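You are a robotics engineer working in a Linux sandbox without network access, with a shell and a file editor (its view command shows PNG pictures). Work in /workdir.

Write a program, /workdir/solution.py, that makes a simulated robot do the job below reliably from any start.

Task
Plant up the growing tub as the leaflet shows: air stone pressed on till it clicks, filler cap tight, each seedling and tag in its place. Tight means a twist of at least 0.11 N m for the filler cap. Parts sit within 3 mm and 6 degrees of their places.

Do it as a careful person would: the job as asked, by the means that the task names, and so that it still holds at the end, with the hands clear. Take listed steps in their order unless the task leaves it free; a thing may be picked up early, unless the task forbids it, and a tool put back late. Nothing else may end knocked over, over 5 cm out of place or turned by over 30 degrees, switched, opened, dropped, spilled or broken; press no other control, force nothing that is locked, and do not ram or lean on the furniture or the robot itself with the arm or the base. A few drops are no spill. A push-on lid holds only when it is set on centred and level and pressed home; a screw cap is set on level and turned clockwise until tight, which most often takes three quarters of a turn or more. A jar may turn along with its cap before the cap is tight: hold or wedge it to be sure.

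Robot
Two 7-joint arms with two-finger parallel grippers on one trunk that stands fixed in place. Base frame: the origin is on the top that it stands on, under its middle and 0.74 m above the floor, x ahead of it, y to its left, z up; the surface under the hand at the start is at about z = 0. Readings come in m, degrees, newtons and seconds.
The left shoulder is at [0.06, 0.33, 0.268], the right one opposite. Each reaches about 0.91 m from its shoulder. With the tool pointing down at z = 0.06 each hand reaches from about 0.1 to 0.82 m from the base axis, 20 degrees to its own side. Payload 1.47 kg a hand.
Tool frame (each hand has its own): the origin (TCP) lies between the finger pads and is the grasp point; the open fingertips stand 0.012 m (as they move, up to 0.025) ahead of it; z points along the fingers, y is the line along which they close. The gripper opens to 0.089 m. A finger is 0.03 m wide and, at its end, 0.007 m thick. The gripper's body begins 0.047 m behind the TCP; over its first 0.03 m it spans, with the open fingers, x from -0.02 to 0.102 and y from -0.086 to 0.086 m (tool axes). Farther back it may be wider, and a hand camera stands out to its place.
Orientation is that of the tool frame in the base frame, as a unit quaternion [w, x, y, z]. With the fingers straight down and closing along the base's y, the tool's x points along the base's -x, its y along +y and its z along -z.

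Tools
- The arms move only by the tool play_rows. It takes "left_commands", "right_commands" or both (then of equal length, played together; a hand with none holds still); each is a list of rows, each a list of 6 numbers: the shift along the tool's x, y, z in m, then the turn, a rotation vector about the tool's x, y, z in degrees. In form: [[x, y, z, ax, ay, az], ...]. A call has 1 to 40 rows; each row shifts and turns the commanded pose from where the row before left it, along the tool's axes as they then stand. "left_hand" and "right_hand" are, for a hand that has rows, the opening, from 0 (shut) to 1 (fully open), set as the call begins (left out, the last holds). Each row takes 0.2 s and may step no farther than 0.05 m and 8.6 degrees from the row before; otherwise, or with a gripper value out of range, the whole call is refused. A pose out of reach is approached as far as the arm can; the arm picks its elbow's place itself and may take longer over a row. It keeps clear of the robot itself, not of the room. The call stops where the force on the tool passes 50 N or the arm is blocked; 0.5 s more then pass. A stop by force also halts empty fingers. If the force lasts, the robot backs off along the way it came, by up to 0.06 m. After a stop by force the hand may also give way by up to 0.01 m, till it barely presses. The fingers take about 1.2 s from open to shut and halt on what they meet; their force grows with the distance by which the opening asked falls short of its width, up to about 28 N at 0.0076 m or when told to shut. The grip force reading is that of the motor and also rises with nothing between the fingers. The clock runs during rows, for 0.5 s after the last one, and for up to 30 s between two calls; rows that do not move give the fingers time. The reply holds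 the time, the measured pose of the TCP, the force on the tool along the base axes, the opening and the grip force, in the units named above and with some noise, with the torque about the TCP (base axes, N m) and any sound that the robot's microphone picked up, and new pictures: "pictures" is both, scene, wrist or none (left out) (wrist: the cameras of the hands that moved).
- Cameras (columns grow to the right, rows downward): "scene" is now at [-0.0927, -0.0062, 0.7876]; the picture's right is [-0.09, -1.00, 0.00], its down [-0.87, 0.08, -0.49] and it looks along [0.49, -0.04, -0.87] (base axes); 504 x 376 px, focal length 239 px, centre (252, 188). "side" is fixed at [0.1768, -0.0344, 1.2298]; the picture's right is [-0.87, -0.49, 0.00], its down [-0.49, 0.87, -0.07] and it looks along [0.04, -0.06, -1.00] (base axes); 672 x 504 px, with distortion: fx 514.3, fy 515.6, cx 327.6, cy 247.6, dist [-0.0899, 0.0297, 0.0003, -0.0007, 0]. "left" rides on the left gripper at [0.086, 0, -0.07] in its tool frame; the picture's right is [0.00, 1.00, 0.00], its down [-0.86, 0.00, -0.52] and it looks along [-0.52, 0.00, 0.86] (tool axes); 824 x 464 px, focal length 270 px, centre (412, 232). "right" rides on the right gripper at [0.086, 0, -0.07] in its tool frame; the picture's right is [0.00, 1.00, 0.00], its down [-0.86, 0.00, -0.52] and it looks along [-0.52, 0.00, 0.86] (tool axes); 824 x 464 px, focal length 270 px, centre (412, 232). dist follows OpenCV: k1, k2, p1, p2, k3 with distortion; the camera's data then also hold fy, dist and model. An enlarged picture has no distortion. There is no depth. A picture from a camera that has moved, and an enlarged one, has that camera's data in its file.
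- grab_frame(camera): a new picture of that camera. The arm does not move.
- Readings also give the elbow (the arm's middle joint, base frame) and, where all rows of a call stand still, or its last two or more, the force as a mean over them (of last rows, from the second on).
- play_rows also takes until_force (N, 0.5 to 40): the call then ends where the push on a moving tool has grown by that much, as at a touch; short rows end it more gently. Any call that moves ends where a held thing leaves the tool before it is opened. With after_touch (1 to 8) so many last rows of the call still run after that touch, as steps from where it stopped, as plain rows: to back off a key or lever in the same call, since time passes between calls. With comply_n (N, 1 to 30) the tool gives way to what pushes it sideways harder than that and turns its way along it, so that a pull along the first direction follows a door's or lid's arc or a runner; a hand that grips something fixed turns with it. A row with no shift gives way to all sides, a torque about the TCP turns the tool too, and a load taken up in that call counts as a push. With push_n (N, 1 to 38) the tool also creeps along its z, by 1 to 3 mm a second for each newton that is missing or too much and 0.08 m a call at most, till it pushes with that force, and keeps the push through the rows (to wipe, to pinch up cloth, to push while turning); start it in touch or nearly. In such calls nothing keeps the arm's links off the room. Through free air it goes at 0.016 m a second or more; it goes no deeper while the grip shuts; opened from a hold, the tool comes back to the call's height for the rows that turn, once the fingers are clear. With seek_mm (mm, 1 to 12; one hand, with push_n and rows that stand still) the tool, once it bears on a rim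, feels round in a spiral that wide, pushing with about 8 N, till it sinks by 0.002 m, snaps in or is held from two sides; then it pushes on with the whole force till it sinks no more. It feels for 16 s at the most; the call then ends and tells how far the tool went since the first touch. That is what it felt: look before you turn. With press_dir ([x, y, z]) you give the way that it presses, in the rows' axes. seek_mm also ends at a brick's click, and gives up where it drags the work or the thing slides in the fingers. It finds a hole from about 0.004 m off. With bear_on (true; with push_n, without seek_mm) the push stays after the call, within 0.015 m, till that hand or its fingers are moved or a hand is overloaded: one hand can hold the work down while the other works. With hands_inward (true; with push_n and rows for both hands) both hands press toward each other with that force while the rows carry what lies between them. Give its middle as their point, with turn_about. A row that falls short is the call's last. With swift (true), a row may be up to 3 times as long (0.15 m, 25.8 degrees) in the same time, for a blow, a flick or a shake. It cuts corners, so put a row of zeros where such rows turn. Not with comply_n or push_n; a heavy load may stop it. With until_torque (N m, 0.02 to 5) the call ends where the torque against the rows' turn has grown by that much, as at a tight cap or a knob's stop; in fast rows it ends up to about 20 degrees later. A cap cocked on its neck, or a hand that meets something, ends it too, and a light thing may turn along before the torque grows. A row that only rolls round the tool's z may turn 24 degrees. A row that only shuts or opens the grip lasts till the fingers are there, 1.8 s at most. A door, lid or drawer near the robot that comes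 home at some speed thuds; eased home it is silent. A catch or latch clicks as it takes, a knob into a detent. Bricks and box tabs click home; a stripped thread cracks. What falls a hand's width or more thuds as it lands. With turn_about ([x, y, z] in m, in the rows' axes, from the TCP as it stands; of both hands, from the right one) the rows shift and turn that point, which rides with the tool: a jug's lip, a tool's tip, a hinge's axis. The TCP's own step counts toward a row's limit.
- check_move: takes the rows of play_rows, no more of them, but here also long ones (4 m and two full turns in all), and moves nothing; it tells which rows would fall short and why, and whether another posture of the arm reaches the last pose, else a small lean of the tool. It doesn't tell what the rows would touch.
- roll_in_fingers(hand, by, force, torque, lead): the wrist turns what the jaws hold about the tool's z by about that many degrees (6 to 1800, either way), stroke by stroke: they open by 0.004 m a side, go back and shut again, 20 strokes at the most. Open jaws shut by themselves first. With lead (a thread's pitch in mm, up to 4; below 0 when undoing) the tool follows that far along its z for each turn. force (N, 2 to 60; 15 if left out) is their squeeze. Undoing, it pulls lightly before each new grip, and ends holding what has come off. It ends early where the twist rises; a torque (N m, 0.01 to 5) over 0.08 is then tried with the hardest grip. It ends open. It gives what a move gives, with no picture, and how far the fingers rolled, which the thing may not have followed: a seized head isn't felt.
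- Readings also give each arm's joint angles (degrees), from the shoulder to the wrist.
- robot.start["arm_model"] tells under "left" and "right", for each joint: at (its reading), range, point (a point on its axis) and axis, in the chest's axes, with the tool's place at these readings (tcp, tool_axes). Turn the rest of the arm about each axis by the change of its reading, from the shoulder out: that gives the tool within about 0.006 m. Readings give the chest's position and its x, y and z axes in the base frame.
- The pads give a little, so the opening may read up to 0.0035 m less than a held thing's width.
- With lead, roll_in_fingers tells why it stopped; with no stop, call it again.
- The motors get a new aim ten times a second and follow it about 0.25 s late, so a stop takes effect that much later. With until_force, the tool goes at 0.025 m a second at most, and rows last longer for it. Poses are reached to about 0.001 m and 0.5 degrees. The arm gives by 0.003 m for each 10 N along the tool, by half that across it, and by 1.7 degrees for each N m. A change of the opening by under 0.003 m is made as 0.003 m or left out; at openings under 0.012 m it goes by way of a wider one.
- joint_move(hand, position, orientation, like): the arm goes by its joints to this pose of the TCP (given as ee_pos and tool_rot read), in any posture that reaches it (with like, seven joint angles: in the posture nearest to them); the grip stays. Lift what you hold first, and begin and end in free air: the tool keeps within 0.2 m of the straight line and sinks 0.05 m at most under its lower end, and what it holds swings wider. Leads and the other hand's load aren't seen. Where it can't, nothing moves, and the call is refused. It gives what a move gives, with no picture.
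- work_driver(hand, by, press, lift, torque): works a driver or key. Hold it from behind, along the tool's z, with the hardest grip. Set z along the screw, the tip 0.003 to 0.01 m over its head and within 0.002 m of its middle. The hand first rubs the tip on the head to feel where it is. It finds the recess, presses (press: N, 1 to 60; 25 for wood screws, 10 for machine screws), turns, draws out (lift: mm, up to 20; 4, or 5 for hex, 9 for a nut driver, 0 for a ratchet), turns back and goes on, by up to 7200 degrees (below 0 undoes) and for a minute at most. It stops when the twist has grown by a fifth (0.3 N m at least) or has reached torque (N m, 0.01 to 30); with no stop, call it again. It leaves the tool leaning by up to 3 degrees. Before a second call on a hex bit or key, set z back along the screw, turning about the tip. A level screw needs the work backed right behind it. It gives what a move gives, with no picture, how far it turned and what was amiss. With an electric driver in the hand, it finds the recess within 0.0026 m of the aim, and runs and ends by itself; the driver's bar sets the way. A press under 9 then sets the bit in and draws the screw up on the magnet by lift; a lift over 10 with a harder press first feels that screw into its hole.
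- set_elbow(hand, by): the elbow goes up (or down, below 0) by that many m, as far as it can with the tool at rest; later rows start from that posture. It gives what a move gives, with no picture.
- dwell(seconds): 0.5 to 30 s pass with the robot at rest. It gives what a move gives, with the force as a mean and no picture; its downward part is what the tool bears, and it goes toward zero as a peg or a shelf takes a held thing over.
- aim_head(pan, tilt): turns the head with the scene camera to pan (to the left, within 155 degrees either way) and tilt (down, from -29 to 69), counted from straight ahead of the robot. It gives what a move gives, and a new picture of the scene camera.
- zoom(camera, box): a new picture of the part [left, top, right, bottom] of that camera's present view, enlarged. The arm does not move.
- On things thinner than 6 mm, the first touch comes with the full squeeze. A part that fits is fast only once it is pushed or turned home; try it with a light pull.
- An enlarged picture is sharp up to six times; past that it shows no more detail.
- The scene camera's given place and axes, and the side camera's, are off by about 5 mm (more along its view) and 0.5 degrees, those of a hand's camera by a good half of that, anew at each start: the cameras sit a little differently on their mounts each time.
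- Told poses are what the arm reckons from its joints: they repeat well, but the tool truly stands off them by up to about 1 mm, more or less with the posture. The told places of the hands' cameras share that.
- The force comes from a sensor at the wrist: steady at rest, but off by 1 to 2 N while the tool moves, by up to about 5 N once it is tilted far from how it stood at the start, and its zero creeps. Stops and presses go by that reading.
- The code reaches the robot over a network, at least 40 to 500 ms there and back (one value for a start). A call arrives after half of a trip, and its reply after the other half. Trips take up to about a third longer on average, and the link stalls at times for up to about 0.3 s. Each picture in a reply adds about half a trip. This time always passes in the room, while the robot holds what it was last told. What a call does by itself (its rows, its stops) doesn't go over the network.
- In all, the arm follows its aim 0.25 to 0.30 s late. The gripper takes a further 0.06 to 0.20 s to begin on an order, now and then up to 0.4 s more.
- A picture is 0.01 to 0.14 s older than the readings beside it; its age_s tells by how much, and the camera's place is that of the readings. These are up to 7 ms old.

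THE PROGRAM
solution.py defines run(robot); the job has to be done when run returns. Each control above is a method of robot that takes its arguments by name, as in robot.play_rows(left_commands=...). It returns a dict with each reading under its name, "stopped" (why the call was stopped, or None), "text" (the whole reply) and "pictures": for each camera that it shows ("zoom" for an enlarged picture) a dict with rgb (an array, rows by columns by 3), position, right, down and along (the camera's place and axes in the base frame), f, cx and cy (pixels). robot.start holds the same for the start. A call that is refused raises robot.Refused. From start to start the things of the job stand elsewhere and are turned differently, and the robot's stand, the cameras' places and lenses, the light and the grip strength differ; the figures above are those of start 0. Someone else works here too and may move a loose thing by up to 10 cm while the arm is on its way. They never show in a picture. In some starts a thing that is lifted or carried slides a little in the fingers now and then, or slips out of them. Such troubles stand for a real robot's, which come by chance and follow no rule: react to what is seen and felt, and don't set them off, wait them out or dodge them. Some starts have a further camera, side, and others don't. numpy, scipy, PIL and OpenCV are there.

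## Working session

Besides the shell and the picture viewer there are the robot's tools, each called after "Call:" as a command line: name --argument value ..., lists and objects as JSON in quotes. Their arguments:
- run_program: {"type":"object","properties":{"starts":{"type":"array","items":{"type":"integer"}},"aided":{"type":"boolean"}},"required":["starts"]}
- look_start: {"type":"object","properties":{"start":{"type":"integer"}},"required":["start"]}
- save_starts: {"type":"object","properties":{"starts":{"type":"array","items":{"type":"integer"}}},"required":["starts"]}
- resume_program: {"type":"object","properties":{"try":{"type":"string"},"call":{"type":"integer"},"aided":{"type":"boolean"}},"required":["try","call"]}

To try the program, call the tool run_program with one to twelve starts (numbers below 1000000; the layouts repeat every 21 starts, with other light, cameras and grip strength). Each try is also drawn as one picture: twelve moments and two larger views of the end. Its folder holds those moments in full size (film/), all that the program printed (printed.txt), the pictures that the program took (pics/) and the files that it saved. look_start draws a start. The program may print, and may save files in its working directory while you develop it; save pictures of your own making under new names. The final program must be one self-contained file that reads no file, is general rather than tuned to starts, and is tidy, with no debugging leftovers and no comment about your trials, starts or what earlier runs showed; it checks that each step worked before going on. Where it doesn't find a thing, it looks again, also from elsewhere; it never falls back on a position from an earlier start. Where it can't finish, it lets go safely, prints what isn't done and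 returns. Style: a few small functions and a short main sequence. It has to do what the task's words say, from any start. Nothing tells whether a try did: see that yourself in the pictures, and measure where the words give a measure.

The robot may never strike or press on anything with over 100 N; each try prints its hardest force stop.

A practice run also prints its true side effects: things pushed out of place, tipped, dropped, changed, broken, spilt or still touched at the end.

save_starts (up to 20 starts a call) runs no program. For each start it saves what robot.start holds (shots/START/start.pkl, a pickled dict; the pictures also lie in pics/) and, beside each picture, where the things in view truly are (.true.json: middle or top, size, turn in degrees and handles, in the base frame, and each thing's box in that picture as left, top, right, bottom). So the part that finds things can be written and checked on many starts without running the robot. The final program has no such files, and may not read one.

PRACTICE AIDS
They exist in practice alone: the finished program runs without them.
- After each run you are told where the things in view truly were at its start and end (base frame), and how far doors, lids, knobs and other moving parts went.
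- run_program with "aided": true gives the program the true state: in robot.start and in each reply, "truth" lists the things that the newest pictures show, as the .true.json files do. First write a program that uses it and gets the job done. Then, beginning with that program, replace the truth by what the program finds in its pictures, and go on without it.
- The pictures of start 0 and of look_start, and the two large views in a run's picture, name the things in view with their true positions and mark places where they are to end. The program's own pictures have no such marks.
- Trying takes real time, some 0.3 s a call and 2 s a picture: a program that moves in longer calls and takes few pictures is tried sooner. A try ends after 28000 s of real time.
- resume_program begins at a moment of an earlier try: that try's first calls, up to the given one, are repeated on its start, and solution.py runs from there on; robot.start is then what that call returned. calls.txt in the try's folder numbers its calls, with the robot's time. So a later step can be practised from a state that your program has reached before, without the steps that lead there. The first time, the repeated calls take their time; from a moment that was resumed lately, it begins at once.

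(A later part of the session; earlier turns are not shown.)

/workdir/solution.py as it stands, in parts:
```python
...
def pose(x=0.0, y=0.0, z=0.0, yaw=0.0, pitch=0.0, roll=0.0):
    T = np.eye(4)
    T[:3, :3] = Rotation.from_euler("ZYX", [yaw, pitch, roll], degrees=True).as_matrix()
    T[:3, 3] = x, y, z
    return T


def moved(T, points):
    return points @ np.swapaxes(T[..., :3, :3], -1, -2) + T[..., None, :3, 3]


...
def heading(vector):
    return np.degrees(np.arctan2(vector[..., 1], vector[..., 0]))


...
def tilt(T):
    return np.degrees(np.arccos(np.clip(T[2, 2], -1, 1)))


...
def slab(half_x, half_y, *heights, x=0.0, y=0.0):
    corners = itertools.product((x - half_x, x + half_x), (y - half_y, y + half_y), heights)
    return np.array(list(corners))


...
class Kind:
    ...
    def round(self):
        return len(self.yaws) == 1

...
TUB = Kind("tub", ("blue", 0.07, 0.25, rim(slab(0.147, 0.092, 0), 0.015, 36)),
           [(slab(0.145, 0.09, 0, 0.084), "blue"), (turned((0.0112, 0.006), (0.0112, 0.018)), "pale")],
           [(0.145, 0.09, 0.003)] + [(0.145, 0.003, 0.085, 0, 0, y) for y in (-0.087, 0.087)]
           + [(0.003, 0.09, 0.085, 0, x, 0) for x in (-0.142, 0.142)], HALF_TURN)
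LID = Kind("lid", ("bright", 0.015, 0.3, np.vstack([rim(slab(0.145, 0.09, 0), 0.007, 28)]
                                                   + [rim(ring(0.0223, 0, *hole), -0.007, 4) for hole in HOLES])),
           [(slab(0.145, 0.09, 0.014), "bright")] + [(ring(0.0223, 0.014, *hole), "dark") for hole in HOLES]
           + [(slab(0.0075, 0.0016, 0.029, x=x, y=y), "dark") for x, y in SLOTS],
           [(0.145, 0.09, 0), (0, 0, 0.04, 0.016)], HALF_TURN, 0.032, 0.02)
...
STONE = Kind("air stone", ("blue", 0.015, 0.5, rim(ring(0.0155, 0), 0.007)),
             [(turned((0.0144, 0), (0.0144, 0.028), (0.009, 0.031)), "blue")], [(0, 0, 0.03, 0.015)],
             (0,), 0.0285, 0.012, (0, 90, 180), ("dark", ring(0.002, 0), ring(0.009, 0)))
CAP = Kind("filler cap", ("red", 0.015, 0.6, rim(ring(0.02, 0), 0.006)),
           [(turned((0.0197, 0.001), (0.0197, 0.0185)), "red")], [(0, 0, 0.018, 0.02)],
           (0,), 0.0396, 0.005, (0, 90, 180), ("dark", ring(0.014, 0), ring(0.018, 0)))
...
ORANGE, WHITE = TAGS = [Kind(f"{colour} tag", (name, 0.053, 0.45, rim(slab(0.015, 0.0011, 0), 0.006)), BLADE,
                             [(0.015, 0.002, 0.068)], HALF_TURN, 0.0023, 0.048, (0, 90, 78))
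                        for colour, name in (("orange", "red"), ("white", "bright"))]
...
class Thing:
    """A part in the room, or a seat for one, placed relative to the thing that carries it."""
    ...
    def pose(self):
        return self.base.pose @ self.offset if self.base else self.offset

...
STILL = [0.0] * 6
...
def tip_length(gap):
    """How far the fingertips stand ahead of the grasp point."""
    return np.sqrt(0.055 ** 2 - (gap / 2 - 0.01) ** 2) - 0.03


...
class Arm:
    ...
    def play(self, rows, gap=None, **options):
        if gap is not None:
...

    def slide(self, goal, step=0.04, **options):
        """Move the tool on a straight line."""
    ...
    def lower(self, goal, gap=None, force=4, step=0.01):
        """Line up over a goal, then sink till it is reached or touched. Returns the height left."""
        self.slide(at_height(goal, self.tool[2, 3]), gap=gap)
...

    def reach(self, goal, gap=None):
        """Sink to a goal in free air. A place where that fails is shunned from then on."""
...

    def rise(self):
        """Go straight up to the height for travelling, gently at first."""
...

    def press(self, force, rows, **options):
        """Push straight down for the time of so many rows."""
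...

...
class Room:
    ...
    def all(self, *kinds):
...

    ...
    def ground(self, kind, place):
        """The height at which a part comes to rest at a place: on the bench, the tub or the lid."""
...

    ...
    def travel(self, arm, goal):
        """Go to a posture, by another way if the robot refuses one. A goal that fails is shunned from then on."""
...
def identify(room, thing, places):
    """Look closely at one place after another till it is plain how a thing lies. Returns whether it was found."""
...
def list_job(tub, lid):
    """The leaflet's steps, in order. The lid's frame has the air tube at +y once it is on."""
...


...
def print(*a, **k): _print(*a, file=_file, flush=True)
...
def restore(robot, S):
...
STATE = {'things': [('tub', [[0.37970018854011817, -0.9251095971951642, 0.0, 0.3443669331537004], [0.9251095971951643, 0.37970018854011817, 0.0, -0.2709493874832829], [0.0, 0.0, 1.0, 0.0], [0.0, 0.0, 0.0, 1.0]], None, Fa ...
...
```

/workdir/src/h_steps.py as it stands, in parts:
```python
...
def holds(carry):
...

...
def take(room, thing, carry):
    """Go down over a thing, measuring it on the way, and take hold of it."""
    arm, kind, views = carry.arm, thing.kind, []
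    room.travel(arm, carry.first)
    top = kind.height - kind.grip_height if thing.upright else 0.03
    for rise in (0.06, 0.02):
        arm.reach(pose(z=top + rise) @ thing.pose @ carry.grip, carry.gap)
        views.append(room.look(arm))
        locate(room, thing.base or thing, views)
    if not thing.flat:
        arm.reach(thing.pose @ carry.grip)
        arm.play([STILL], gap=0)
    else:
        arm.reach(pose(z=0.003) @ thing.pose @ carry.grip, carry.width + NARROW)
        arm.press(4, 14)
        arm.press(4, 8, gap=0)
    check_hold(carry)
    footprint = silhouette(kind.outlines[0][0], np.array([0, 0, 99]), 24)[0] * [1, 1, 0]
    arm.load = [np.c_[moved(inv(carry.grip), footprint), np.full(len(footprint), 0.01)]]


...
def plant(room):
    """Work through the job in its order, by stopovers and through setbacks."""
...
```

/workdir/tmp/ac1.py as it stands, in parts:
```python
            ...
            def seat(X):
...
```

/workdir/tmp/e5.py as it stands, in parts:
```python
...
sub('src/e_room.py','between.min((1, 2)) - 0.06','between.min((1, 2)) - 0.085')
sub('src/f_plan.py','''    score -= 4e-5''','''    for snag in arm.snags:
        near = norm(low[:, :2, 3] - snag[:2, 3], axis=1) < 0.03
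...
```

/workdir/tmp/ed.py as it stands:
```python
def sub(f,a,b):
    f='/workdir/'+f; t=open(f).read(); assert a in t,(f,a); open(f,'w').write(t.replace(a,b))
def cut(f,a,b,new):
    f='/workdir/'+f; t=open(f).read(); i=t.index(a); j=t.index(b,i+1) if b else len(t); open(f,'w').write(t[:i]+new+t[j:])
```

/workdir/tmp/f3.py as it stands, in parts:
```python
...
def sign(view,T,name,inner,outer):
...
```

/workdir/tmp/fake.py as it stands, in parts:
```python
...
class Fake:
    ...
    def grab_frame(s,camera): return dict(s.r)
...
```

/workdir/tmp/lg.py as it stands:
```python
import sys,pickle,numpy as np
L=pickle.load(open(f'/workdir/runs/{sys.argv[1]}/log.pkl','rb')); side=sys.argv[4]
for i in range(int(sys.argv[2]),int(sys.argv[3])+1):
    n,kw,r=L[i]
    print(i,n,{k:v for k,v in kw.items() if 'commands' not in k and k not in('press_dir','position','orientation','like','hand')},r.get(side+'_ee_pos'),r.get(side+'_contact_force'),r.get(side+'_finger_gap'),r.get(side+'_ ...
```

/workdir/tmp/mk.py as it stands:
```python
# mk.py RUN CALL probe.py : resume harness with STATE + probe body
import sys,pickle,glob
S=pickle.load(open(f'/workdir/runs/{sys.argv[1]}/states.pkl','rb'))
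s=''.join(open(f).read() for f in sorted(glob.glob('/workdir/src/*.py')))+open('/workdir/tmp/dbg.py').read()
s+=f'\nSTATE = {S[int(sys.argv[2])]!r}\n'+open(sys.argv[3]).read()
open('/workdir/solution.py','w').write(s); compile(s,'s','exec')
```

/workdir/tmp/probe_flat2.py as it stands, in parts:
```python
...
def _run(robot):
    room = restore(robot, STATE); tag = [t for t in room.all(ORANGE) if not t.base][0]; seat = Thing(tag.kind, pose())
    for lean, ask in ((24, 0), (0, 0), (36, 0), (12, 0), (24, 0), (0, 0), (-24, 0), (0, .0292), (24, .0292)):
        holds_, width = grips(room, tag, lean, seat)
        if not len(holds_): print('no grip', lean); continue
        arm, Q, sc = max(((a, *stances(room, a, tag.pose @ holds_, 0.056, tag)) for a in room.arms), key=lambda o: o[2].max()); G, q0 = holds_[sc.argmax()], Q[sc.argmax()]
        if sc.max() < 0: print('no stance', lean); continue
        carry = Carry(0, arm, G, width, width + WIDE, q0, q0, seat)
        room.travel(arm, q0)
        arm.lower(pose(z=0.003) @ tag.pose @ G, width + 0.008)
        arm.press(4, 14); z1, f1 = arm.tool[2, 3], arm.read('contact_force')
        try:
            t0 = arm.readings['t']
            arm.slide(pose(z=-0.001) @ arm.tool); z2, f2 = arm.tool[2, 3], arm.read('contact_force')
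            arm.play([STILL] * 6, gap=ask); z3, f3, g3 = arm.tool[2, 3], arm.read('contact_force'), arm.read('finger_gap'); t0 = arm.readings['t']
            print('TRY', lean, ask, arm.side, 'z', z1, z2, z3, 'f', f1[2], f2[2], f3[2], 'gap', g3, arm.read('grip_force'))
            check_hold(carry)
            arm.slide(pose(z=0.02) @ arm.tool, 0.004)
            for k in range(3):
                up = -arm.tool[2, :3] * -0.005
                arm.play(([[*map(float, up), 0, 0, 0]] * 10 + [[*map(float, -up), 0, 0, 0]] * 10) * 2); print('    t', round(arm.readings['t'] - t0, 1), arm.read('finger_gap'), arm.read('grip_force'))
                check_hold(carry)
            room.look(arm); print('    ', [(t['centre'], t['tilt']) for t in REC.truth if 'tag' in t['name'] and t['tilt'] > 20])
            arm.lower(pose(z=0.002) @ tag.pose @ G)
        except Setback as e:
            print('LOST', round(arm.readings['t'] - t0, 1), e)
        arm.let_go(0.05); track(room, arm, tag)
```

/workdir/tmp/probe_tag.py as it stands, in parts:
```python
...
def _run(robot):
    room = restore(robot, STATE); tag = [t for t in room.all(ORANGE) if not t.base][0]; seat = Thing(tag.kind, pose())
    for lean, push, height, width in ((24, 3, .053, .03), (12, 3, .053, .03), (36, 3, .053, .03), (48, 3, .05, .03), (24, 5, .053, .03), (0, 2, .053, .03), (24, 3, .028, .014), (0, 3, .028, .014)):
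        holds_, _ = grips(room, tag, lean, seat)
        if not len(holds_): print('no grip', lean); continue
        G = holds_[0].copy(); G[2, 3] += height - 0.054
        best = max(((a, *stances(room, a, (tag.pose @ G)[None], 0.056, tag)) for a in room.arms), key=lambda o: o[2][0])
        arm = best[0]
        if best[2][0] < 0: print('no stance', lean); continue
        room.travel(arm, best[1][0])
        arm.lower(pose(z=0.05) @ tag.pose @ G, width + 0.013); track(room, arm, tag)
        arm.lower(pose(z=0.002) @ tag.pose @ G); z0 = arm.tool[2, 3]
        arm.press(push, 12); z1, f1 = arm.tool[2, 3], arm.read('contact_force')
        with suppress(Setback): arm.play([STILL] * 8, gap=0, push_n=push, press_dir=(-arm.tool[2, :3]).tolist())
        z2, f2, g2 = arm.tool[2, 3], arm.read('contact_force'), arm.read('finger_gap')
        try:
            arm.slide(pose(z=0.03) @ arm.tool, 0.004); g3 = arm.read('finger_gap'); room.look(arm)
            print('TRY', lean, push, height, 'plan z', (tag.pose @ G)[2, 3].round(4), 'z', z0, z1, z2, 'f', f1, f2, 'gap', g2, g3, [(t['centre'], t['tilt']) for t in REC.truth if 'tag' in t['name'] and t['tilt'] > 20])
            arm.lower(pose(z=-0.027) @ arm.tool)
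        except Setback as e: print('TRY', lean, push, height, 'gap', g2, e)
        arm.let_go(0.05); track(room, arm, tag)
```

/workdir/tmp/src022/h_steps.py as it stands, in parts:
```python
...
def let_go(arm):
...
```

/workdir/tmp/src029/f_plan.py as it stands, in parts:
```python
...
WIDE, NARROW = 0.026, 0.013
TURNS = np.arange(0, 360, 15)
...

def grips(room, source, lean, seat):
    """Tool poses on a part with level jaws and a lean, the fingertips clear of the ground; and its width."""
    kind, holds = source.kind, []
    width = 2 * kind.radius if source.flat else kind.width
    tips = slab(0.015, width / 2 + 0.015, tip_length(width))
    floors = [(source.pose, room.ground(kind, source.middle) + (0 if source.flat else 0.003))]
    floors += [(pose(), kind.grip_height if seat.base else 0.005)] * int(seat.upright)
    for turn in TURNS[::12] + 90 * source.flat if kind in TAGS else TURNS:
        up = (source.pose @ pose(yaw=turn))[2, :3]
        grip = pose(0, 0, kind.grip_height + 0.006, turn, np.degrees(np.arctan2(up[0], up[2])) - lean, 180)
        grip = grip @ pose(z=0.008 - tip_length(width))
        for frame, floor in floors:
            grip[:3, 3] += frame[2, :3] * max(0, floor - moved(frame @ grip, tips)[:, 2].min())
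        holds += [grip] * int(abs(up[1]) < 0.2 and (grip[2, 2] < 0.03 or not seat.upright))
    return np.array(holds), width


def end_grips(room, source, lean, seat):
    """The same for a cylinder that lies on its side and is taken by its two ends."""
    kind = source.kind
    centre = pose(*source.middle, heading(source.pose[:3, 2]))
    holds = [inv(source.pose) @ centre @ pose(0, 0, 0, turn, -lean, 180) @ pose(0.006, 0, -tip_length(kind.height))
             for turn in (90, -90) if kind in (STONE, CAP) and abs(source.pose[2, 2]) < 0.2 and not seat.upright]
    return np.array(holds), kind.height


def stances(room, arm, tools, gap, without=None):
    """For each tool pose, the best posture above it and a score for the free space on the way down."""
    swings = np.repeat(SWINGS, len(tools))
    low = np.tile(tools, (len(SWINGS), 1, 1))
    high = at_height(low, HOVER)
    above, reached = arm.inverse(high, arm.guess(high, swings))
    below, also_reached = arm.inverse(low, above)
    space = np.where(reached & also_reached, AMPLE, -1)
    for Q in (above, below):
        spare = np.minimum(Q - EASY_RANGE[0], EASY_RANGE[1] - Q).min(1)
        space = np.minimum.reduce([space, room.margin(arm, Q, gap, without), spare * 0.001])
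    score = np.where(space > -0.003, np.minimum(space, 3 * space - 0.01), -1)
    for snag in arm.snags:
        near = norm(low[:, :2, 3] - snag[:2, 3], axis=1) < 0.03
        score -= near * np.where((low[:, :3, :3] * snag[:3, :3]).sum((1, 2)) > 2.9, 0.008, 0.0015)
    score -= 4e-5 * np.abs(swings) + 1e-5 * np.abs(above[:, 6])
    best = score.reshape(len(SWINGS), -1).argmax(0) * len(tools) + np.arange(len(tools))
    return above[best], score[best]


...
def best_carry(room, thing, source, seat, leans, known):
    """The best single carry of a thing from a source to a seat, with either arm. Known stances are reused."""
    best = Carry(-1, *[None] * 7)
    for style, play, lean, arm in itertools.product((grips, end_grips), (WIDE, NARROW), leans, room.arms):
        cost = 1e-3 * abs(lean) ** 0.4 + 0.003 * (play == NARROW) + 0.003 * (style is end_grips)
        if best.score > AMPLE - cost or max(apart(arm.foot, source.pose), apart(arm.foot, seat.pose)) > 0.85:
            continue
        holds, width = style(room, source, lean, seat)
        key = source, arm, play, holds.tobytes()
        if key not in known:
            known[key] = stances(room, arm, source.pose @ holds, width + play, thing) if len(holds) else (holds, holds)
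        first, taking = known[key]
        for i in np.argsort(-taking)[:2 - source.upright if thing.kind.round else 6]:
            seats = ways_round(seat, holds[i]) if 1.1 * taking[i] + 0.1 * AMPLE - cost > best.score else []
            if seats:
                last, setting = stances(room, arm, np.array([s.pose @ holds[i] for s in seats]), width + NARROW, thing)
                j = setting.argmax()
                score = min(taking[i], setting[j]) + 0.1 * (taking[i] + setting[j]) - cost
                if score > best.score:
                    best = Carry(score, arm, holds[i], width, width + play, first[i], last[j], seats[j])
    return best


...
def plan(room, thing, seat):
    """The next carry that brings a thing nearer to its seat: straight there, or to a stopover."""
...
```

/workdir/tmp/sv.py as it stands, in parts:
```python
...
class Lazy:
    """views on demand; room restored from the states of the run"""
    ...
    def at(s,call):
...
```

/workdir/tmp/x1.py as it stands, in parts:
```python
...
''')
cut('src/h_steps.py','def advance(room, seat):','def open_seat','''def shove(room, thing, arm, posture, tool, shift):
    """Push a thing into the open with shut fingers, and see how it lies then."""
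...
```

Call:
resume_program --try "028_start1" --call 154 --aided true

```text
start 1: the program ran to its end; ended at 798 s after 128 calls; force stops 0; side effects: none; picture: runs/035_start1/film.png
truly, at the start (base frame, m): growing tub middle [0.336, -0.268, 0.043], turned 68.0 degrees; tub lid middle [0.471, 0.109, 0.02], turned -62.0 degrees; net pot middle [0.359, -0.498, 0.018], turned -101.0 degrees; green basil seedling middle [0.293, -0.707, 0.039], turned -35.0 degrees; control tag middle [0.455, -0.674, 0.046], turned -90.0 degrees; net pot middle [0.098, -0.44, 0.018], turned 131.0 degrees; green basil seedling middle [0.185, -0.608, 0.039], turned -156.0 degrees; experiment tag middle [0.455, -0.578, 0.046], turned -90.0 degrees; net pot middle [0.323, -0.622, 0.018], turned 157.0 degrees; purple basil seedling middle [0.103, -0.713, 0.039], turned -120.0 degrees; control tag middle [0.455, -0.626, 0.046], turned -90.0 degrees; net pot middle [0.206, -0.792, 0.018], turned 145.0 degrees; purple basil seedling middle [0.624, -0.613, 0.039], turned -85.0 degrees; experiment tag middle [0.455, -0.722, 0.046], turned -90.0 degrees; air stone middle [0.271, 0.11, 0.015], turned -100.0 degrees; filler cap middle [0.095, 0.033, 0.009], turned 100.0 degrees
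truly, at the end (base frame, m): growing tub middle [0.336, -0.268, 0.043], turned 68.0 degrees; tub lid middle [0.568, 0.098, 0.02], turned -62.0 degrees; net pot middle [0.359, -0.498, 0.018], turned -101.0 degrees; green basil seedling middle [0.293, -0.707, 0.039], turned -35.0 degrees; control tag middle [0.455, -0.674, 0.046], turned -90.0 degrees; net pot middle [0.098, -0.44, 0.018], turned 131.0 degrees; green basil seedling middle [0.185, -0.608, 0.039], turned -156.0 degrees; experiment tag middle [0.455, -0.578, 0.046], turned -90.0 degrees; net pot middle [0.323, -0.622, 0.018], turned 157.0 degrees; purple basil seedling middle [0.103, -0.713, 0.039], turned -120.0 degrees; control tag middle [0.455, -0.626, 0.046], turned -90.0 degrees; net pot middle [0.206, -0.792, 0.018], turned 145.0 degrees; purple basil seedling middle [0.624, -0.613, 0.039], turned -85.0 degrees; experiment tag middle [0.197, -0.047, 0.001], turned -43.0 degrees; air stone middle [0.271, 0.11, 0.015], turned -100.0 degrees; filler cap middle [0.095, 0.033, 0.009], turned 100.0 degrees
calls 129 t None real 342
```

```bash
cd /workdir; cat runs/035_start1/notes.txt | cut -c1-200
```

```text
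TRY 24 0 right z 0.0283 0.0282 0.0288 f 1.7 5.3 7.3 gap 0.0299 27.8
     [9] t=382.4 play_rows the held thing left the tool; the commanded p []
LOST 5.6 something slipped out of the right hand
   tag moved [-24.9   9.9   0. ] -40.0 90 [0.197, -0.041, 0.001]
TRY 0 0 right z 0.0247 0.0246 0.025 f 3.6 6.7 8.5 gap 0.0299 25.4
    t 11.1 0.0299 24.6
     [22] t=428.3 play_rows the held thing left the tool; the commanded p []
LOST 16.2 something slipped out of the right hand
   tag moved [-8.  5.  0.] 1.0 90 [0.189, -0.036, 0.001]
     [29] t=445.7 play_rows None ["right hand out of reach, approached as far as the arm can: row 13 (row 13: the arm would meet the robot's body; short by 0.01 m and 0.0 degrees)"]
     [30] t=448.0 play_rows None ["right hand out of reach, approached as far as the arm can: row 5 (row 5: the arm would meet the robot's body; short by 0.0 m and 0.0 degrees)"]
TRY 36 0 right z 0.1262 0.1253 0.1253 f 0.2 0.4 0.4 gap 0.0 20.2
LOST 0.0 the orange tag is not in the fingers
   tag moved [0. 0. 0.] 0.0 90 [0.189, -0.036, 0.001]
TRY 12 0 right z 0.027 0.0268 0.0277 f 3.7 12.1 16.9 gap 0.0299 27.6
    t 11.0 0.0299 27.2
    t 20.1 0.0299 28.5
    t 29.1 0.0299 27.2
     [([0.19, -0.038, 0.019], 91)]
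   tag moved [ 0. -1.  0.] -2.0 90 [0.189, -0.037, 0.001]
TRY 24 0 right z 0.0285 0.0284 0.0292 f 6.8 13.5 13.8 gap 0.0299 27.8
    t 11.4 0.0299 28.3
    t 20.5 0.0299 28.3
    t 29.5 0.0299 27.9
     [([0.19, -0.036, 0.018], 87)]
   tag moved [-1.  0.  0.] 1.0 90 [0.188, -0.037, 0.001]
TRY 0 0 right z 0.0245 0.0244 0.0252 f 4.1 6.6 6.6 gap 0.0299 28.0
    t 11.3 0.0299 28.0
    t 20.4 0.0299 27.7
     [80] t=632.2 play_rows the held thing left the tool; the commanded p []
LOST 25.2 something slipped out of the right hand
   tag moved [10. -8.  0.] -5.0 90 [0.198, -0.045, 0.001]
TRY -24 0 right z 0.0284 0.0284 0.0289 f 5.7 10.4 14.0 gap 0.0299 27.0
    t 11.2 0.0299 26.1
    t 20.2 0.0299 26.3
    t 29.3 0.0299 26.5
     [([0.197, -0.045, 0.019], 91)]
   tag moved [0. 0. 0.] 1.0 90 [0.198, -0.045, 0.001]
     [107] t=728.4 play_rows the held thing left the tool; the commanded p []
LOST 4.6 something slipped out of the right hand
   tag moved [1. 0. 0.] 0.0 90 [0.199, -0.045, 0.001]
TRY 24 0.0292 right z 0.0286 0.0285 0.0291 f 1.8 7.1 13.7 gap 0.0299 1.7
    t 11.5 0.0299 2.3
    t 20.5 0.0299 1.8
    t 29.5 0.0299 1.5
     [([0.199, -0.045, 0.019], 90)]
   tag moved [-2. -2.  0.] 0.0 90 [0.197, -0.047, 0.001]
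```

```bash
cd /workdir; python3 - <<'EOF'
import sys; sys.path.insert(0,'tmp')
from ed import *
sub('tmp/probe_flat2.py',"lean, ask in ((24, 0), (0, 0), (36, 0), (12, 0), (24, 0), (0, 0), (-24, 0), (0, .0292), (24, .0292))","lean, push in ((0, 12), (12, 12), (24, 12), (0, 20), (12, 20), (24, 20), (0, 12), (12, 12), (24, 12), (0, 20), (12, 20), (24, 20))")
sub('tmp/probe_flat2.py',"arm.press(4, 14)","ask = 0; arm.press(push, 14)")
sub('tmp/probe_flat2.py',"arm.slide(pose(z=-0.001) @ arm.tool); ","")
sub('tmp/probe_flat2.py',"arm.play([STILL] * 6, gap=ask)","arm.play([STILL], gap=ask)")
sub('tmp/probe_flat2.py',"print('TRY', lean, ask,","print('TRY', lean, push,")
EOF
python3 tmp/mk.py 028_start1 154 tmp/probe_flat2.py && wc -l solution.py
```

```text
1523 solution.py
```

Call:
resume_program --try "028_start1" --call 154 --aided true

```text
start 1: the program ran to its end; ended at 980 s after 175 calls; force stops 5, the hardest at 57 N; side effects: none; picture: runs/036_start1/film.png
truly, at the start (base frame, m): growing tub middle [0.336, -0.268, 0.043], turned 68.0 degrees; tub lid middle [0.471, 0.109, 0.02], turned -62.0 degrees; net pot middle [0.359, -0.498, 0.018], turned -101.0 degrees; green basil seedling middle [0.293, -0.707, 0.039], turned -35.0 degrees; control tag middle [0.455, -0.674, 0.046], turned -90.0 degrees; net pot middle [0.098, -0.44, 0.018], turned 131.0 degrees; green basil seedling middle [0.185, -0.608, 0.039], turned -156.0 degrees; experiment tag middle [0.455, -0.578, 0.046], turned -90.0 degrees; net pot middle [0.323, -0.622, 0.018], turned 157.0 degrees; purple basil seedling middle [0.103, -0.713, 0.039], turned -120.0 degrees; control tag middle [0.455, -0.626, 0.046], turned -90.0 degrees; net pot middle [0.206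, -0.792, 0.018], turned 145.0 degrees; purple basil seedling middle [0.624, -0.613, 0.039], turned -85.0 degrees; experiment tag middle [0.455, -0.722, 0.046], turned -90.0 degrees; air stone middle [0.271, 0.11, 0.015], turned -100.0 degrees; filler cap middle [0.095, 0.033, 0.009], turned 100.0 degrees
truly, at the end (base frame, m): growing tub middle [0.336, -0.268, 0.043], turned 68.0 degrees; tub lid middle [0.568, 0.098, 0.02], turned -62.0 degrees; net pot middle [0.359, -0.498, 0.018], turned -101.0 degrees; green basil seedling middle [0.293, -0.707, 0.039], turned -35.0 degrees; control tag middle [0.455, -0.674, 0.046], turned -90.0 degrees; net pot middle [0.098, -0.44, 0.018], turned 131.0 degrees; green basil seedling middle [0.185, -0.608, 0.039], turned -156.0 degrees; experiment tag middle [0.455, -0.578, 0.046], turned -90.0 degrees; net pot middle [0.323, -0.622, 0.018], turned 157.0 degrees; purple basil seedling middle [0.103, -0.713, 0.039], turned -120.0 degrees; control tag middle [0.455, -0.626, 0.046], turned -90.0 degrees; net pot middle [0.206, -0.792, 0.018], turned 145.0 degrees; purple basil seedling middle [0.624, -0.613, 0.039], turned -85.0 degrees; experiment tag middle [0.198, -0.038, 0.001], turned -4.0 degrees; air stone middle [0.271, 0.11, 0.015], turned -100.0 degrees; filler cap middle [0.095, 0.033, 0.009], turned 100.0 degrees
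calls 176 t None real 482
```

```bash
cd /workdir; cat runs/036_start1/notes.txt | grep -v "    t " | cut -c1-200
```

```text
TRY 0 12 left z 0.0243 0.0243 0.0251 f 10.8 10.8 12.4 gap 0.0299 27.5
     [8] t=386.2 play_rows the held thing left the tool; the commanded p []
LOST 14.0 something slipped out of the left hand
   tag moved [0.1 1.9 0. ] -10.0 90 [0.222, -0.049, 0.001]
     [17] t=414.1 play_rows the force on the tool passed its limit at 54  []
TRY 12 12 right z 0.0268 0.0268 0.0274 f 19.0 19.0 23.0 gap 0.0299 26.5
     [([0.222, -0.049, 0.02], 91)]
   tag moved [-1.  1.  0.] 2.0 90 [0.221, -0.048, 0.001]
TRY 24 12 right z 0.0281 0.0281 0.029 f 13.0 13.0 19.4 gap 0.0299 27.7
     [([0.221, -0.048, 0.017], 90)]
   tag moved [0. 0. 0.] 1.0 90 [0.221, -0.048, 0.001]
TRY 0 20 right z 0.0214 0.0214 0.0251 f 15.2 15.2 23.0 gap 0.0299 28.0
     [([0.22, -0.049, 0.013], 90)]
   tag moved [ 0. -1.  0.] 0.0 90 [0.221, -0.049, 0.001]
     [65] t=589.7 play_rows the force on the tool passed its limit at 56  []
     [66] t=591.3 play_rows the held thing left the tool; the commanded p []
LOST 1.6 something slipped out of the right hand
   tag moved [-8.  8.  0.] -2.0 90 [0.213, -0.041, 0.001]
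TRY 24 20 right z 0.0275 0.0275 0.029 f 22.5 22.5 23.9 gap 0.0299 26.9
     [([0.213, -0.041, 0.016], 90)]
   tag moved [ 0. -1.  0.] 0.0 90 [0.213, -0.042, 0.001]
TRY 0 12 right z 0.0244 0.0244 0.0267 f 10.1 10.1 15.2 gap 0.0 22.1
LOST 0.0 the orange tag is not in the fingers
   tag moved [-13.   4.   0.] 0.0 90 [0.2, -0.038, 0.001]
     [99] t=700.8 play_rows the force on the tool passed its limit at 54  []
TRY 12 12 right z 0.0267 0.0267 0.0275 f 15.5 15.5 29.4 gap 0.0299 27.6
     [([0.199, -0.037, 0.02], 92)]
   tag moved [-1.  2.  0.] 3.0 90 [0.199, -0.036, 0.001]
TRY 24 12 right z 0.0282 0.0282 0.0289 f 15.7 15.7 25.8 gap 0.0299 27.7
     [([0.199, -0.037, 0.015], 86)]
   tag moved [ 0. -1.  0.] 0.0 90 [0.199, -0.037, 0.001]
TRY 0 20 right z 0.0245 0.0245 0.0251 f 24.4 24.4 27.0 gap 0.0299 25.3
     [([0.199, -0.038, 0.012], 90)]
   tag moved [-1. -1.  0.] 0.0 90 [0.198, -0.038, 0.001]
     [147] t=877.0 play_rows the force on the tool passed its limit at 57  []
TRY 12 20 right z 0.0264 0.0264 0.028 f 5.7 5.7 3.6 gap 0.0296 28.0
     [([0.198, -0.038, 0.021], 90)]
   tag moved [0. 2. 0.] 2.0 90 [0.198, -0.036, 0.001]
     [164] t=938.4 play_rows the force on the tool passed its limit at 50  []
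TRY 24 20 right z 0.0261 0.0261 0.0292 f 20.1 20.1 3.7 gap 0.0299 28.3
     [([0.197, -0.035, 0.021], 91)]
   tag moved [ 0. -2.  0.] -1.0 90 [0.198, -0.038, 0.001]
```

```bash
cd /workdir; python3 - <<'EOF'
import sys; sys.path.insert(0,'tmp')
from ed import *
sub('src/h_steps.py','''    if not thing.flat:
        arm.reach(thing.pose @ carry.grip)
        arm.play([STILL], gap=0)
    else:
        arm.reach(pose(z=0.003) @ thing.pose @ carry.grip, carry.width + NARROW)
        arm.press(4, 14)
        arm.press(4, 8, gap=0)
''','''    if thing.flat:
        arm.reach(pose(z=0.003) @ thing.pose @ carry.grip, carry.width + NARROW)
        arm.press(4, 14)
        arm.slide(arm.tool @ pose(z=0.003))
    else:
        arm.reach(thing.pose @ carry.grip)
    arm.play([STILL], gap=0)
''')
sub('src/f_plan.py','''        holds += [grip] * int(abs(up[1]) < 0.2 and (grip[2, 2] < 0.03 or not seat.upright))
''','''        if abs(up[1]) < 0.2 and (grip[2, 2] < 0.03 or not seat.upright) and (lean or not source.flat):
            holds.append(grip)
''')
EOF
sed -n 198,203p runs/030_start1/calls.txt
cat > tmp/probe_flat.py <<'EOF'

LIMIT = 330
def regroup(room):
    tag = next(t for t in room.things if t.away); REC.grab_frame(camera="scene")
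    X = [t for t in REC.truth if 'tag' in t['name'] and 'holder' not in t['name'] and t['tilt'] > 20]
    print('truth', X and X[0]['centre'])
    if not X or not identify(room, tag, [pose(*X[0]['centre'])]): raise SystemError('lost')
def _run(robot):
    room = restore(robot, STATE); rng = np.random.default_rng(1)
    seats = [s for s in list_job(*room.all(TUB, LID)) if s.kind is ORANGE]; tag = [t for t in room.all(ORANGE) if not t.base][0]
    room.things = [t for t in room.things if t.kind is not ORANGE or t is tag] ; room.stands = []
    for k, spot in enumerate([(0.25, 0.05), (0.3, -0.05), (0.45, -0.45), (0.25, 0.1)]):
        room.job = [seats[k % 2]]
        plant(room); print('DONE', k)
        carry = best_carry(room, tag, tag, Thing(ORANGE, pose(*spot, 0.002, rng.uniform(0, 180))), (24, -24), {})
        arm = carry.arm; take(room, tag, carry); arm.rise(); room.travel(arm, carry.last)
        arm.lower(carry.seat.pose @ carry.grip); arm.slide(arm.tool @ pose(yaw=0, roll=8)); arm.let_go(0.07); tag.away = True; tag.base = None
        regroup(room)
EOF
python3 tmp/mk.py 030_start1 46 tmp/probe_flat.py && wc -l solution.py
```

```text
198 457.7 s play_rows
199 459.9 s play_rows
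200 460.3 s grab_frame
201 464.1 s joint_move
202 467.4 s joint_move
203 468.7 s play_rows
1504 solution.py
```

Call:
resume_program --try "030_start1" --call 199 --aided true

```text
start 1: the program ran to its end; ended at 1176 s after 284 calls; force stops 2, the hardest at 56 N; side effects: none; picture: runs/037_start1/film.png
truly, at the start (base frame, m): growing tub middle [0.336, -0.268, 0.043], turned 68.0 degrees; tub lid middle [0.471, 0.109, 0.02], turned -62.0 degrees; net pot middle [0.359, -0.498, 0.018], turned -101.0 degrees; green basil seedling middle [0.293, -0.707, 0.039], turned -35.0 degrees; control tag middle [0.455, -0.674, 0.046], turned -90.0 degrees; net pot middle [0.098, -0.44, 0.018], turned 131.0 degrees; green basil seedling middle [0.185, -0.608, 0.039], turned -156.0 degrees; experiment tag middle [0.455, -0.578, 0.046], turned -90.0 degrees; net pot middle [0.323, -0.622, 0.018], turned 157.0 degrees; purple basil seedling middle [0.103, -0.713, 0.039], turned -120.0 degrees; control tag middle [0.455, -0.626, 0.046], turned -90.0 degrees; net pot middle [0.206, -0.792, 0.018], turned 145.0 degrees; purple basil seedling middle [0.624, -0.613, 0.039], turned -85.0 degrees; experiment tag middle [0.455, -0.722, 0.046], turned -90.0 degrees; air stone middle [0.271, 0.11, 0.015], turned -100.0 degrees; filler cap middle [0.095, 0.033, 0.009], turned 100.0 degrees
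truly, at the end (base frame, m): growing tub middle [0.336, -0.268, 0.043], turned 68.0 degrees; tub lid middle [0.344, -0.272, 0.095], turned -113.0 degrees; net pot middle [0.359, -0.498, 0.018], turned -101.0 degrees; green basil seedling middle [0.293, -0.707, 0.039], turned -35.0 degrees; control tag middle [0.455, -0.674, 0.046], turned -90.0 degrees; net pot middle [0.098, -0.44, 0.018], turned 131.0 degrees; green basil seedling middle [0.185, -0.608, 0.039], turned -156.0 degrees; experiment tag middle [0.455, -0.578, 0.046], turned -90.0 degrees; net pot middle [0.323, -0.622, 0.018], turned 157.0 degrees; purple basil seedling middle [0.103, -0.713, 0.039], turned -120.0 degrees; control tag middle [0.455, -0.626, 0.046], turned -90.0 degrees; net pot middle [0.206, -0.792, 0.018], turned 145.0 degrees; purple basil seedling middle [0.624, -0.613, 0.039], turned -85.0 degrees; experiment tag middle [0.227, -0.121, 0.001], turned -137.0 degrees; air stone middle [0.271, 0.11, 0.015], turned -100.0 degrees; filler cap middle [0.095, 0.033, 0.009], turned 100.0 degrees
calls 285 t 1176.1 real 463
```

```bash
cd /workdir; cat runs/037_start1/notes.txt | grep -v "locate\|changed by as" | cut -c1-200
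```

```text
[0] CARRY orange tag right 90.0 -> 0.0 lean 12.0 78.0 11.01 26.0
     [13] t=491.7 play_rows the force on the tool passed its limit at 56  []
SETBACK the orange tag is not in the fingers
truth [0.234, -0.049, 0.001]
[41] identify orange tag d=[-120.4  126.9 -181.6] -60.7/90.0 ERR=[ 0.2 -0.3  0.1] tilt 90 yaw -0.4 0.91 6 
[41] CARRY orange tag right 90.0 -> 90.0 lean 12.0 12.0 7.57 26.0
[58] in hand orange tag d=[-0.6  2.6  3.7] -4.2/95.6 ERR=[-0.7  0.7  0.2] tilt 91 yaw -0.8 [0.7308]
[61] in hand orange tag d=[0.8 2.3 1.4] -4.6/86.6 ERR=[-0.2  1.3  0.1] tilt 85 yaw -1.2 [0.75]
[63] short orange tag d=[0.1 0.2 0.1] 0.1/90.1
[67] check orange tag d=[0.5 0.2 2.4] 1.5/94.0 ERR=[0.4 1.  1.1] tilt 90 yaw 0.3 1.0
[89] identify orange tag d=[-1.  -0.9 -1. ] 0.0/90.0 ERR=[-1.   0.1  0.1] tilt 90 yaw 0.1 0.95 6 
[89] CARRY orange tag right 90.0 -> 0.0 lean 12.0 78.0 10.57 26.0
SETBACK the orange tag is not in the fingers
truth [0.222, -0.127, 0.001]
[128] identify orange tag d=[-2.9 -5.9  0. ] -0.0/90.0 ERR=[-0.5  0.1  0.1] tilt 90 yaw -0.3 0.92 6 
[128] CARRY orange tag right 90.0 -> 0.0 lean 12.0 78.0 10.55 26.0
     [141] t=821.0 play_rows the held thing left the tool; the commanded p []
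SETBACK something slipped out of the right hand
truth [0.229, -0.118, 0.001]
[167] identify orange tag d=[3.1 4.8 0. ] -0.0/90.0 ERR=[-1.  -0.5  0.1] tilt 90 yaw 0.5 0.91 6 
[167] CARRY orange tag right 90.0 -> 0.0 lean 12.0 78.0 10.49 26.0
     [180] t=919.4 play_rows the held thing left the tool; the commanded p []
SETBACK something slipped out of the right hand
truth [0.228, -0.119, 0.001]
[206] identify orange tag d=[-3.3 -3.8  0. ] -0.0/90.0 ERR=[-0.7 -0.6  0.1] tilt 90 yaw -0.4 0.91 6 
[206] CARRY orange tag right 90.0 -> 0.0 lean 12.0 78.0 10.45 26.0
     [219] t=1017.5 play_rows the force on the tool passed its limit at 50  []
SETBACK the orange tag is not in the fingers
truth [0.229, -0.119, 0.001]
[245] identify orange tag d=[-2.1 -2.2  0. ] -0.0/90.0 ERR=[-1.2 -0.4  0.1] tilt 90 yaw 0.3 0.9 6 
[245] CARRY orange tag right 90.0 -> 0.0 lean 12.0 78.0 10.42 26.0
SETBACK the orange tag is not in the fingers
truth [0.227, -0.121, 0.001]
[284] identify orange tag d=[-3.8 -3.3  0. ] -0.0/90.0 ERR=[-0.7 -0.   0.1] tilt 90 yaw 0.0 0.92 6 
Traceback (most recent call last):
  File "solution.py", line 1459, in run
    try: _run(REC)
         ~~~~^^^^^
  File "solution.py", line 1500, in _run
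    plant(room); print('DONE', k)
    ~~~~~^^^^^^
  File "solution.py", line 1385, in plant
    raise Setback(f"the {seat.kind.name} could not be put in its place")
<run_path>.Setback: the orange tag could not be put in its place
```

```bash
cd /workdir; for a in 9 50 98 137 176 215 254; do python3 tmp/lg.py 037_start1 $((a+1)) $((a+5)) right | cut -c1-150; echo; done
```

```text
10 play_rows {'until_force': 4} [0.2235, -0.0834, 0.0302] [0.7, 0.0, 0.5] 0.0432 0.0 None 
11 play_rows {'push_n': 4} [0.2235, -0.0832, 0.0263] [-0.9, -0.9, 4.3] 0.0432 0.3 None 
12 play_rows {} [0.2239, -0.0827, 0.026] [-10.7, -10.4, 38.8] 0.0437 15.7 None 
13 play_rows {'right_hand': 0.0} [0.2251, -0.0816, 0.0275] [-3.7, -2.7, 13.8] 0.0265 8.1 stopped in row 1 (right hand): the force 
14 play_rows {} [0.2255, -0.0833, 0.0566] [0.4, 0.1, 0.3] 0.0 21.7 None 

51 play_rows {'until_force': 4} [0.2367, -0.0717, 0.0309] [0.9, -0.1, 0.5] 0.0437 0.0 None 
52 play_rows {'push_n': 4} [0.2368, -0.072, 0.0264] [1.1, -0.8, 2.3] 0.0437 0.5 None 
53 play_rows {} [0.2381, -0.0714, 0.0266] [-2.3, -7.7, 26.8] 0.04 5.6 None 
54 play_rows {'right_hand': 0.0} [0.2386, -0.0706, 0.0274] [-0.2, -6.4, 22.6] 0.0299 27.8 None 
55 play_rows {} [0.2358, -0.0717, 0.0533] [0.9, 0.1, 0.5] 0.0299 28.2 None 

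99 play_rows {'until_force': 4} [0.1941, -0.106, 0.0302] [1.0, 0.1, 0.6] 0.0424 0.1 None 
100 play_rows {'push_n': 4} [0.1946, -0.1058, 0.0264] [0.5, -1.3, 4.6] 0.0424 0.5 None 
101 play_rows {} [0.1948, -0.1055, 0.0263] [0.6, -3.1, 11.3] 0.0432 2.3 None 
102 play_rows {'right_hand': 0.0} [0.195, -0.105, 0.0272] [-0.1, -4.3, 15.8] 0.0 22.1 None 
103 play_rows {'right_hand': 0.48405121916239685} [0.1949, -0.1051, 0.0274] [1.3, 0.0, 0.4] 0.0429 0.0 None 

138 play_rows {'until_force': 4} [0.1947, -0.1081, 0.0301] [0.7, 0.7, 0.5] 0.0429 0.1 None 
139 play_rows {'push_n': 4} [0.1948, -0.108, 0.0266] [1.0, -0.7, 4.0] 0.0429 0.1 None 
140 play_rows {} [0.1958, -0.1063, 0.0258] [1.5, 1.2, 7.8] 0.0437 0.5 None 
141 play_rows {'right_hand': 0.0} [0.1942, -0.1071, 0.0278] [1.0, 0.4, 0.5] 0.0 20.3 stopped in row 1 (right hand): the held  
142 play_rows {'right_hand': 0.48405121916239685} [0.1943, -0.1069, 0.0279] [1.0, 0.0, 0.4] 0.0424 0.2 None 

177 play_rows {'until_force': 4} [0.2022, -0.0976, 0.0306] [1.3, 0.1, 0.9] 0.0424 0.1 None 
178 play_rows {'push_n': 4} [0.2025, -0.0972, 0.0265] [1.4, -0.8, 3.8] 0.0424 0.0 None 
179 play_rows {} [0.203, -0.0967, 0.0262] [-0.3, -3.7, 14.9] 0.0437 2.8 None 
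180 play_rows {'right_hand': 0.0} [0.2032, -0.095, 0.0272] [0.3, -0.1, 2.3] 0.0 22.2 stopped in row 1 (right hand): the held  
181 play_rows {'right_hand': 0.48405121916239685} [0.2032, -0.0949, 0.0271] [1.0, -0.1, 0.6] 0.0429 0.1 None 

216 play_rows {'until_force': 4} [0.2038, -0.0966, 0.0304] [1.4, 0.1, 0.5] 0.0429 0.1 None 
217 play_rows {'push_n': 4} [0.2038, -0.0962, 0.0267] [0.7, -0.8, 3.9] 0.0429 0.0 None 
218 play_rows {} [0.2046, -0.0948, 0.0258] [0.9, -2.0, 13.5] 0.0445 2.0 None 
219 play_rows {'right_hand': 0.0} [0.203, -0.0946, 0.0275] [1.2, -0.2, 0.7] 0.0013 0.0 stopped in row 1 (right hand): the force 
220 play_rows {'right_hand': 0.48405121916239685} [0.2031, -0.0945, 0.0275] [1.0, 0.2, 0.8] 0.0432 0.1 None 

255 play_rows {'until_force': 4} [0.2055, -0.096, 0.0308] [1.1, 0.4, 0.7] 0.0432 0.0 None 
256 play_rows {'push_n': 4} [0.2057, -0.0956, 0.0266] [0.5, -1.0, 4.0] 0.0432 0.2 None 
257 play_rows {} [0.2071, -0.094, 0.0265] [1.2, -0.6, 8.3] 0.0403 0.1 None 
258 play_rows {'right_hand': 0.0} [0.2059, -0.0943, 0.027] [-1.3, -2.2, 13.6] 0.0 22.4 None 
259 play_rows {'right_hand': 0.48405121916239685} [0.2059, -0.0943, 0.0273] [1.1, 0.3, 0.5] 0.0429 0.0 None 
```

```bash
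cd /workdir; python3 - <<'EOF'
import sys; sys.path.insert(0,'tmp')
from ed import *
cut('src/f_plan.py','def grips(','def stances(','''def grips(room, source, lean, seat):
    """Tool poses on a part with level jaws and a lean, the fingertips clear of the ground; and its width."""
    kind, holds = source.kind, []
    tips = slab(0.015, kind.width / 2 + 0.015, tip_length(kind.width))
    floors = [(source.pose, room.ground(kind, source.middle) + 0.003)]
    floors += [(pose(), kind.grip_height if seat.base else 0.005)] * int(seat.upright)
    for turn in TURNS[::12] if kind in TAGS else TURNS:
        up = (source.pose @ pose(yaw=turn))[2, :3]
        grip = pose(0, 0, kind.grip_height + 0.006, turn, np.degrees(np.arctan2(up[0], up[2])) - lean, 180)
        grip = grip @ pose(z=0.008 - tip_length(kind.width))
        for frame, floor in floors:
            grip[:3, 3] += frame[2, :3] * max(0, floor - moved(frame @ grip, tips)[:, 2].min())
        if abs(up[1]) < 0.2 and (grip[2, 2] < 0.03 or not seat.upright):
            holds.append(grip)
    return np.array(holds), kind.width


def end_grips(room, source, lean, seat):
    """The same for a cylinder that lies on its side and is taken by its two ends."""
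    kind = source.kind
    centre = inv(source.pose) @ pose(*source.middle, heading(source.pose[:3, 2]))
    holds = [centre @ pose(0, 0, 0, turn, -lean, 180) @ pose(0.006, 0, -tip_length(kind.height))
             for turn in (90, -90) if kind in (STONE, CAP) and abs(source.pose[2, 2]) < 0.2 and not seat.upright]
    return np.array(holds), kind.height


def edge_grips(room, source, lean, seat):
    """The same for a tag that lies flat: a corner of each fingertip comes down beside its head."""
    place, width = (source.pose @ pose(z=0.056))[:2, 3], 2 * source.kind.radius
    head = inv(source.pose) @ pose(*place, room.ground(source.kind, source.middle), heading(source.pose[:3, 2]))
    holds = [head @ pose(0, 0, 0, turn, -lean, 180) @ pose(0.015 * np.sign(lean), 0, -tip_length(width))
             for turn in (0, 180) if source.flat and 0 < abs(lean) < 40]
    return np.array(holds), width


''')
sub('src/f_plan.py','itertools.product((grips, end_grips), (WIDE','itertools.product((grips, end_grips, edge_grips), (WIDE')
sub('src/h_steps.py','''carry.width + NARROW)
        arm.press(4, 14)
        arm.slide(arm.tool @ pose(z=0.003))
''','''carry.width + 0.007)
        arm.press(4, 14)
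        arm.slide(pose(z=-0.0015) @ arm.tool)
''')
EOF
sed -i 's/^LIMIT = 330/LIMIT = 300/' tmp/probe_flat.py
python3 tmp/mk.py 030_start1 46 tmp/probe_flat.py && wc -l solution.py
cat > tmp/x2.py <<'EOF'
from s4 import *
Z=Lazy('028_start1'); room=Z.at(154); tag=[t for t in room.all(ORANGE) if not t.base][0]
tub,lid=room.all(TUB,LID); lid.offset=tub.pose@pose(z=.075)
for seat in [s for s in room.job if s.kind is ORANGE]:
    c=plan(room,tag,seat); tips=slab(.015,.015,tip_length(.03))
    print(c.score,c.arm.side,180-tilt(tag.pose@c.grip),180-tilt(c.seat.pose@c.grip),moved(c.grip,tips).round(4).tolist(),moved(tag.pose@c.grip,tips)[:,2])
EOF
cd tmp; python3 x2.py
```

```text
1512 solution.py
0.011013575508213564 right 12.000000000000028 77.99999999999999 [[-0.015, -0.0011, 0.056], [0.015, -0.0011, 0.056], [-0.015, 0.0051, 0.0267], [0.015, 0.0051, 0.0267]] [-0.    -0.     0.006  0.006]
0.010234822803322947 left 12.000000000000028 77.99999999999999 [[0.015, 0.0051, 0.0267], [-0.015, 0.0051, 0.0267], [0.015, -0.0011, 0.056], [-0.015, -0.0011, 0.056]] [ 0.006  0.006 -0.    -0.   ]
```

Call:
resume_program --try "030_start1" --call 199 --aided true

```text
start 1: the program ran to its end; ended at 1235 s after 304 calls; force stops 0; side effects: none; picture: runs/038_start1/film.png
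truly, at the start (base frame, m): growing tub middle [0.336, -0.268, 0.043], turned 68.0 degrees; tub lid middle [0.471, 0.109, 0.02], turned -62.0 degrees; net pot middle [0.359, -0.498, 0.018], turned -101.0 degrees; green basil seedling middle [0.293, -0.707, 0.039], turned -35.0 degrees; control tag middle [0.455, -0.674, 0.046], turned -90.0 degrees; net pot middle [0.098, -0.44, 0.018], turned 131.0 degrees; green basil seedling middle [0.185, -0.608, 0.039], turned -156.0 degrees; experiment tag middle [0.455, -0.578, 0.046], turned -90.0 degrees; net pot middle [0.323, -0.622, 0.018], turned 157.0 degrees; purple basil seedling middle [0.103, -0.713, 0.039], turned -120.0 degrees; control tag middle [0.455, -0.626, 0.046], turned -90.0 degrees; net pot middle [0.206, -0.792, 0.018], turned 145.0 degrees; purple basil seedling middle [0.624, -0.613, 0.039], turned -85.0 degrees; experiment tag middle [0.455, -0.722, 0.046], turned -90.0 degrees; air stone middle [0.271, 0.11, 0.015], turned -100.0 degrees; filler cap middle [0.095, 0.033, 0.009], turned 100.0 degrees
truly, at the end (base frame, m): growing tub middle [0.336, -0.268, 0.043], turned 68.0 degrees; tub lid middle [0.344, -0.271, 0.095], turned -113.0 degrees; net pot middle [0.359, -0.498, 0.018], turned -101.0 degrees; green basil seedling middle [0.293, -0.707, 0.039], turned -35.0 degrees; control tag middle [0.455, -0.674, 0.046], turned -90.0 degrees; net pot middle [0.098, -0.44, 0.018], turned 131.0 degrees; green basil seedling middle [0.185, -0.608, 0.039], turned -156.0 degrees; experiment tag middle [0.455, -0.578, 0.046], turned -90.0 degrees; net pot middle [0.323, -0.622, 0.018], turned 157.0 degrees; purple basil seedling middle [0.103, -0.713, 0.039], turned -120.0 degrees; control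 tag middle [0.455, -0.626, 0.046], turned -90.0 degrees; net pot middle [0.206, -0.792, 0.018], turned 145.0 degrees; purple basil seedling middle [0.624, -0.613, 0.039], turned -85.0 degrees; experiment tag middle [0.487, -0.274, 0.001], turned -168.0 degrees; air stone middle [0.271, 0.11, 0.015], turned -100.0 degrees; filler cap middle [0.095, 0.033, 0.009], turned 100.0 degrees
calls 301 t 1235.0 real 535
```

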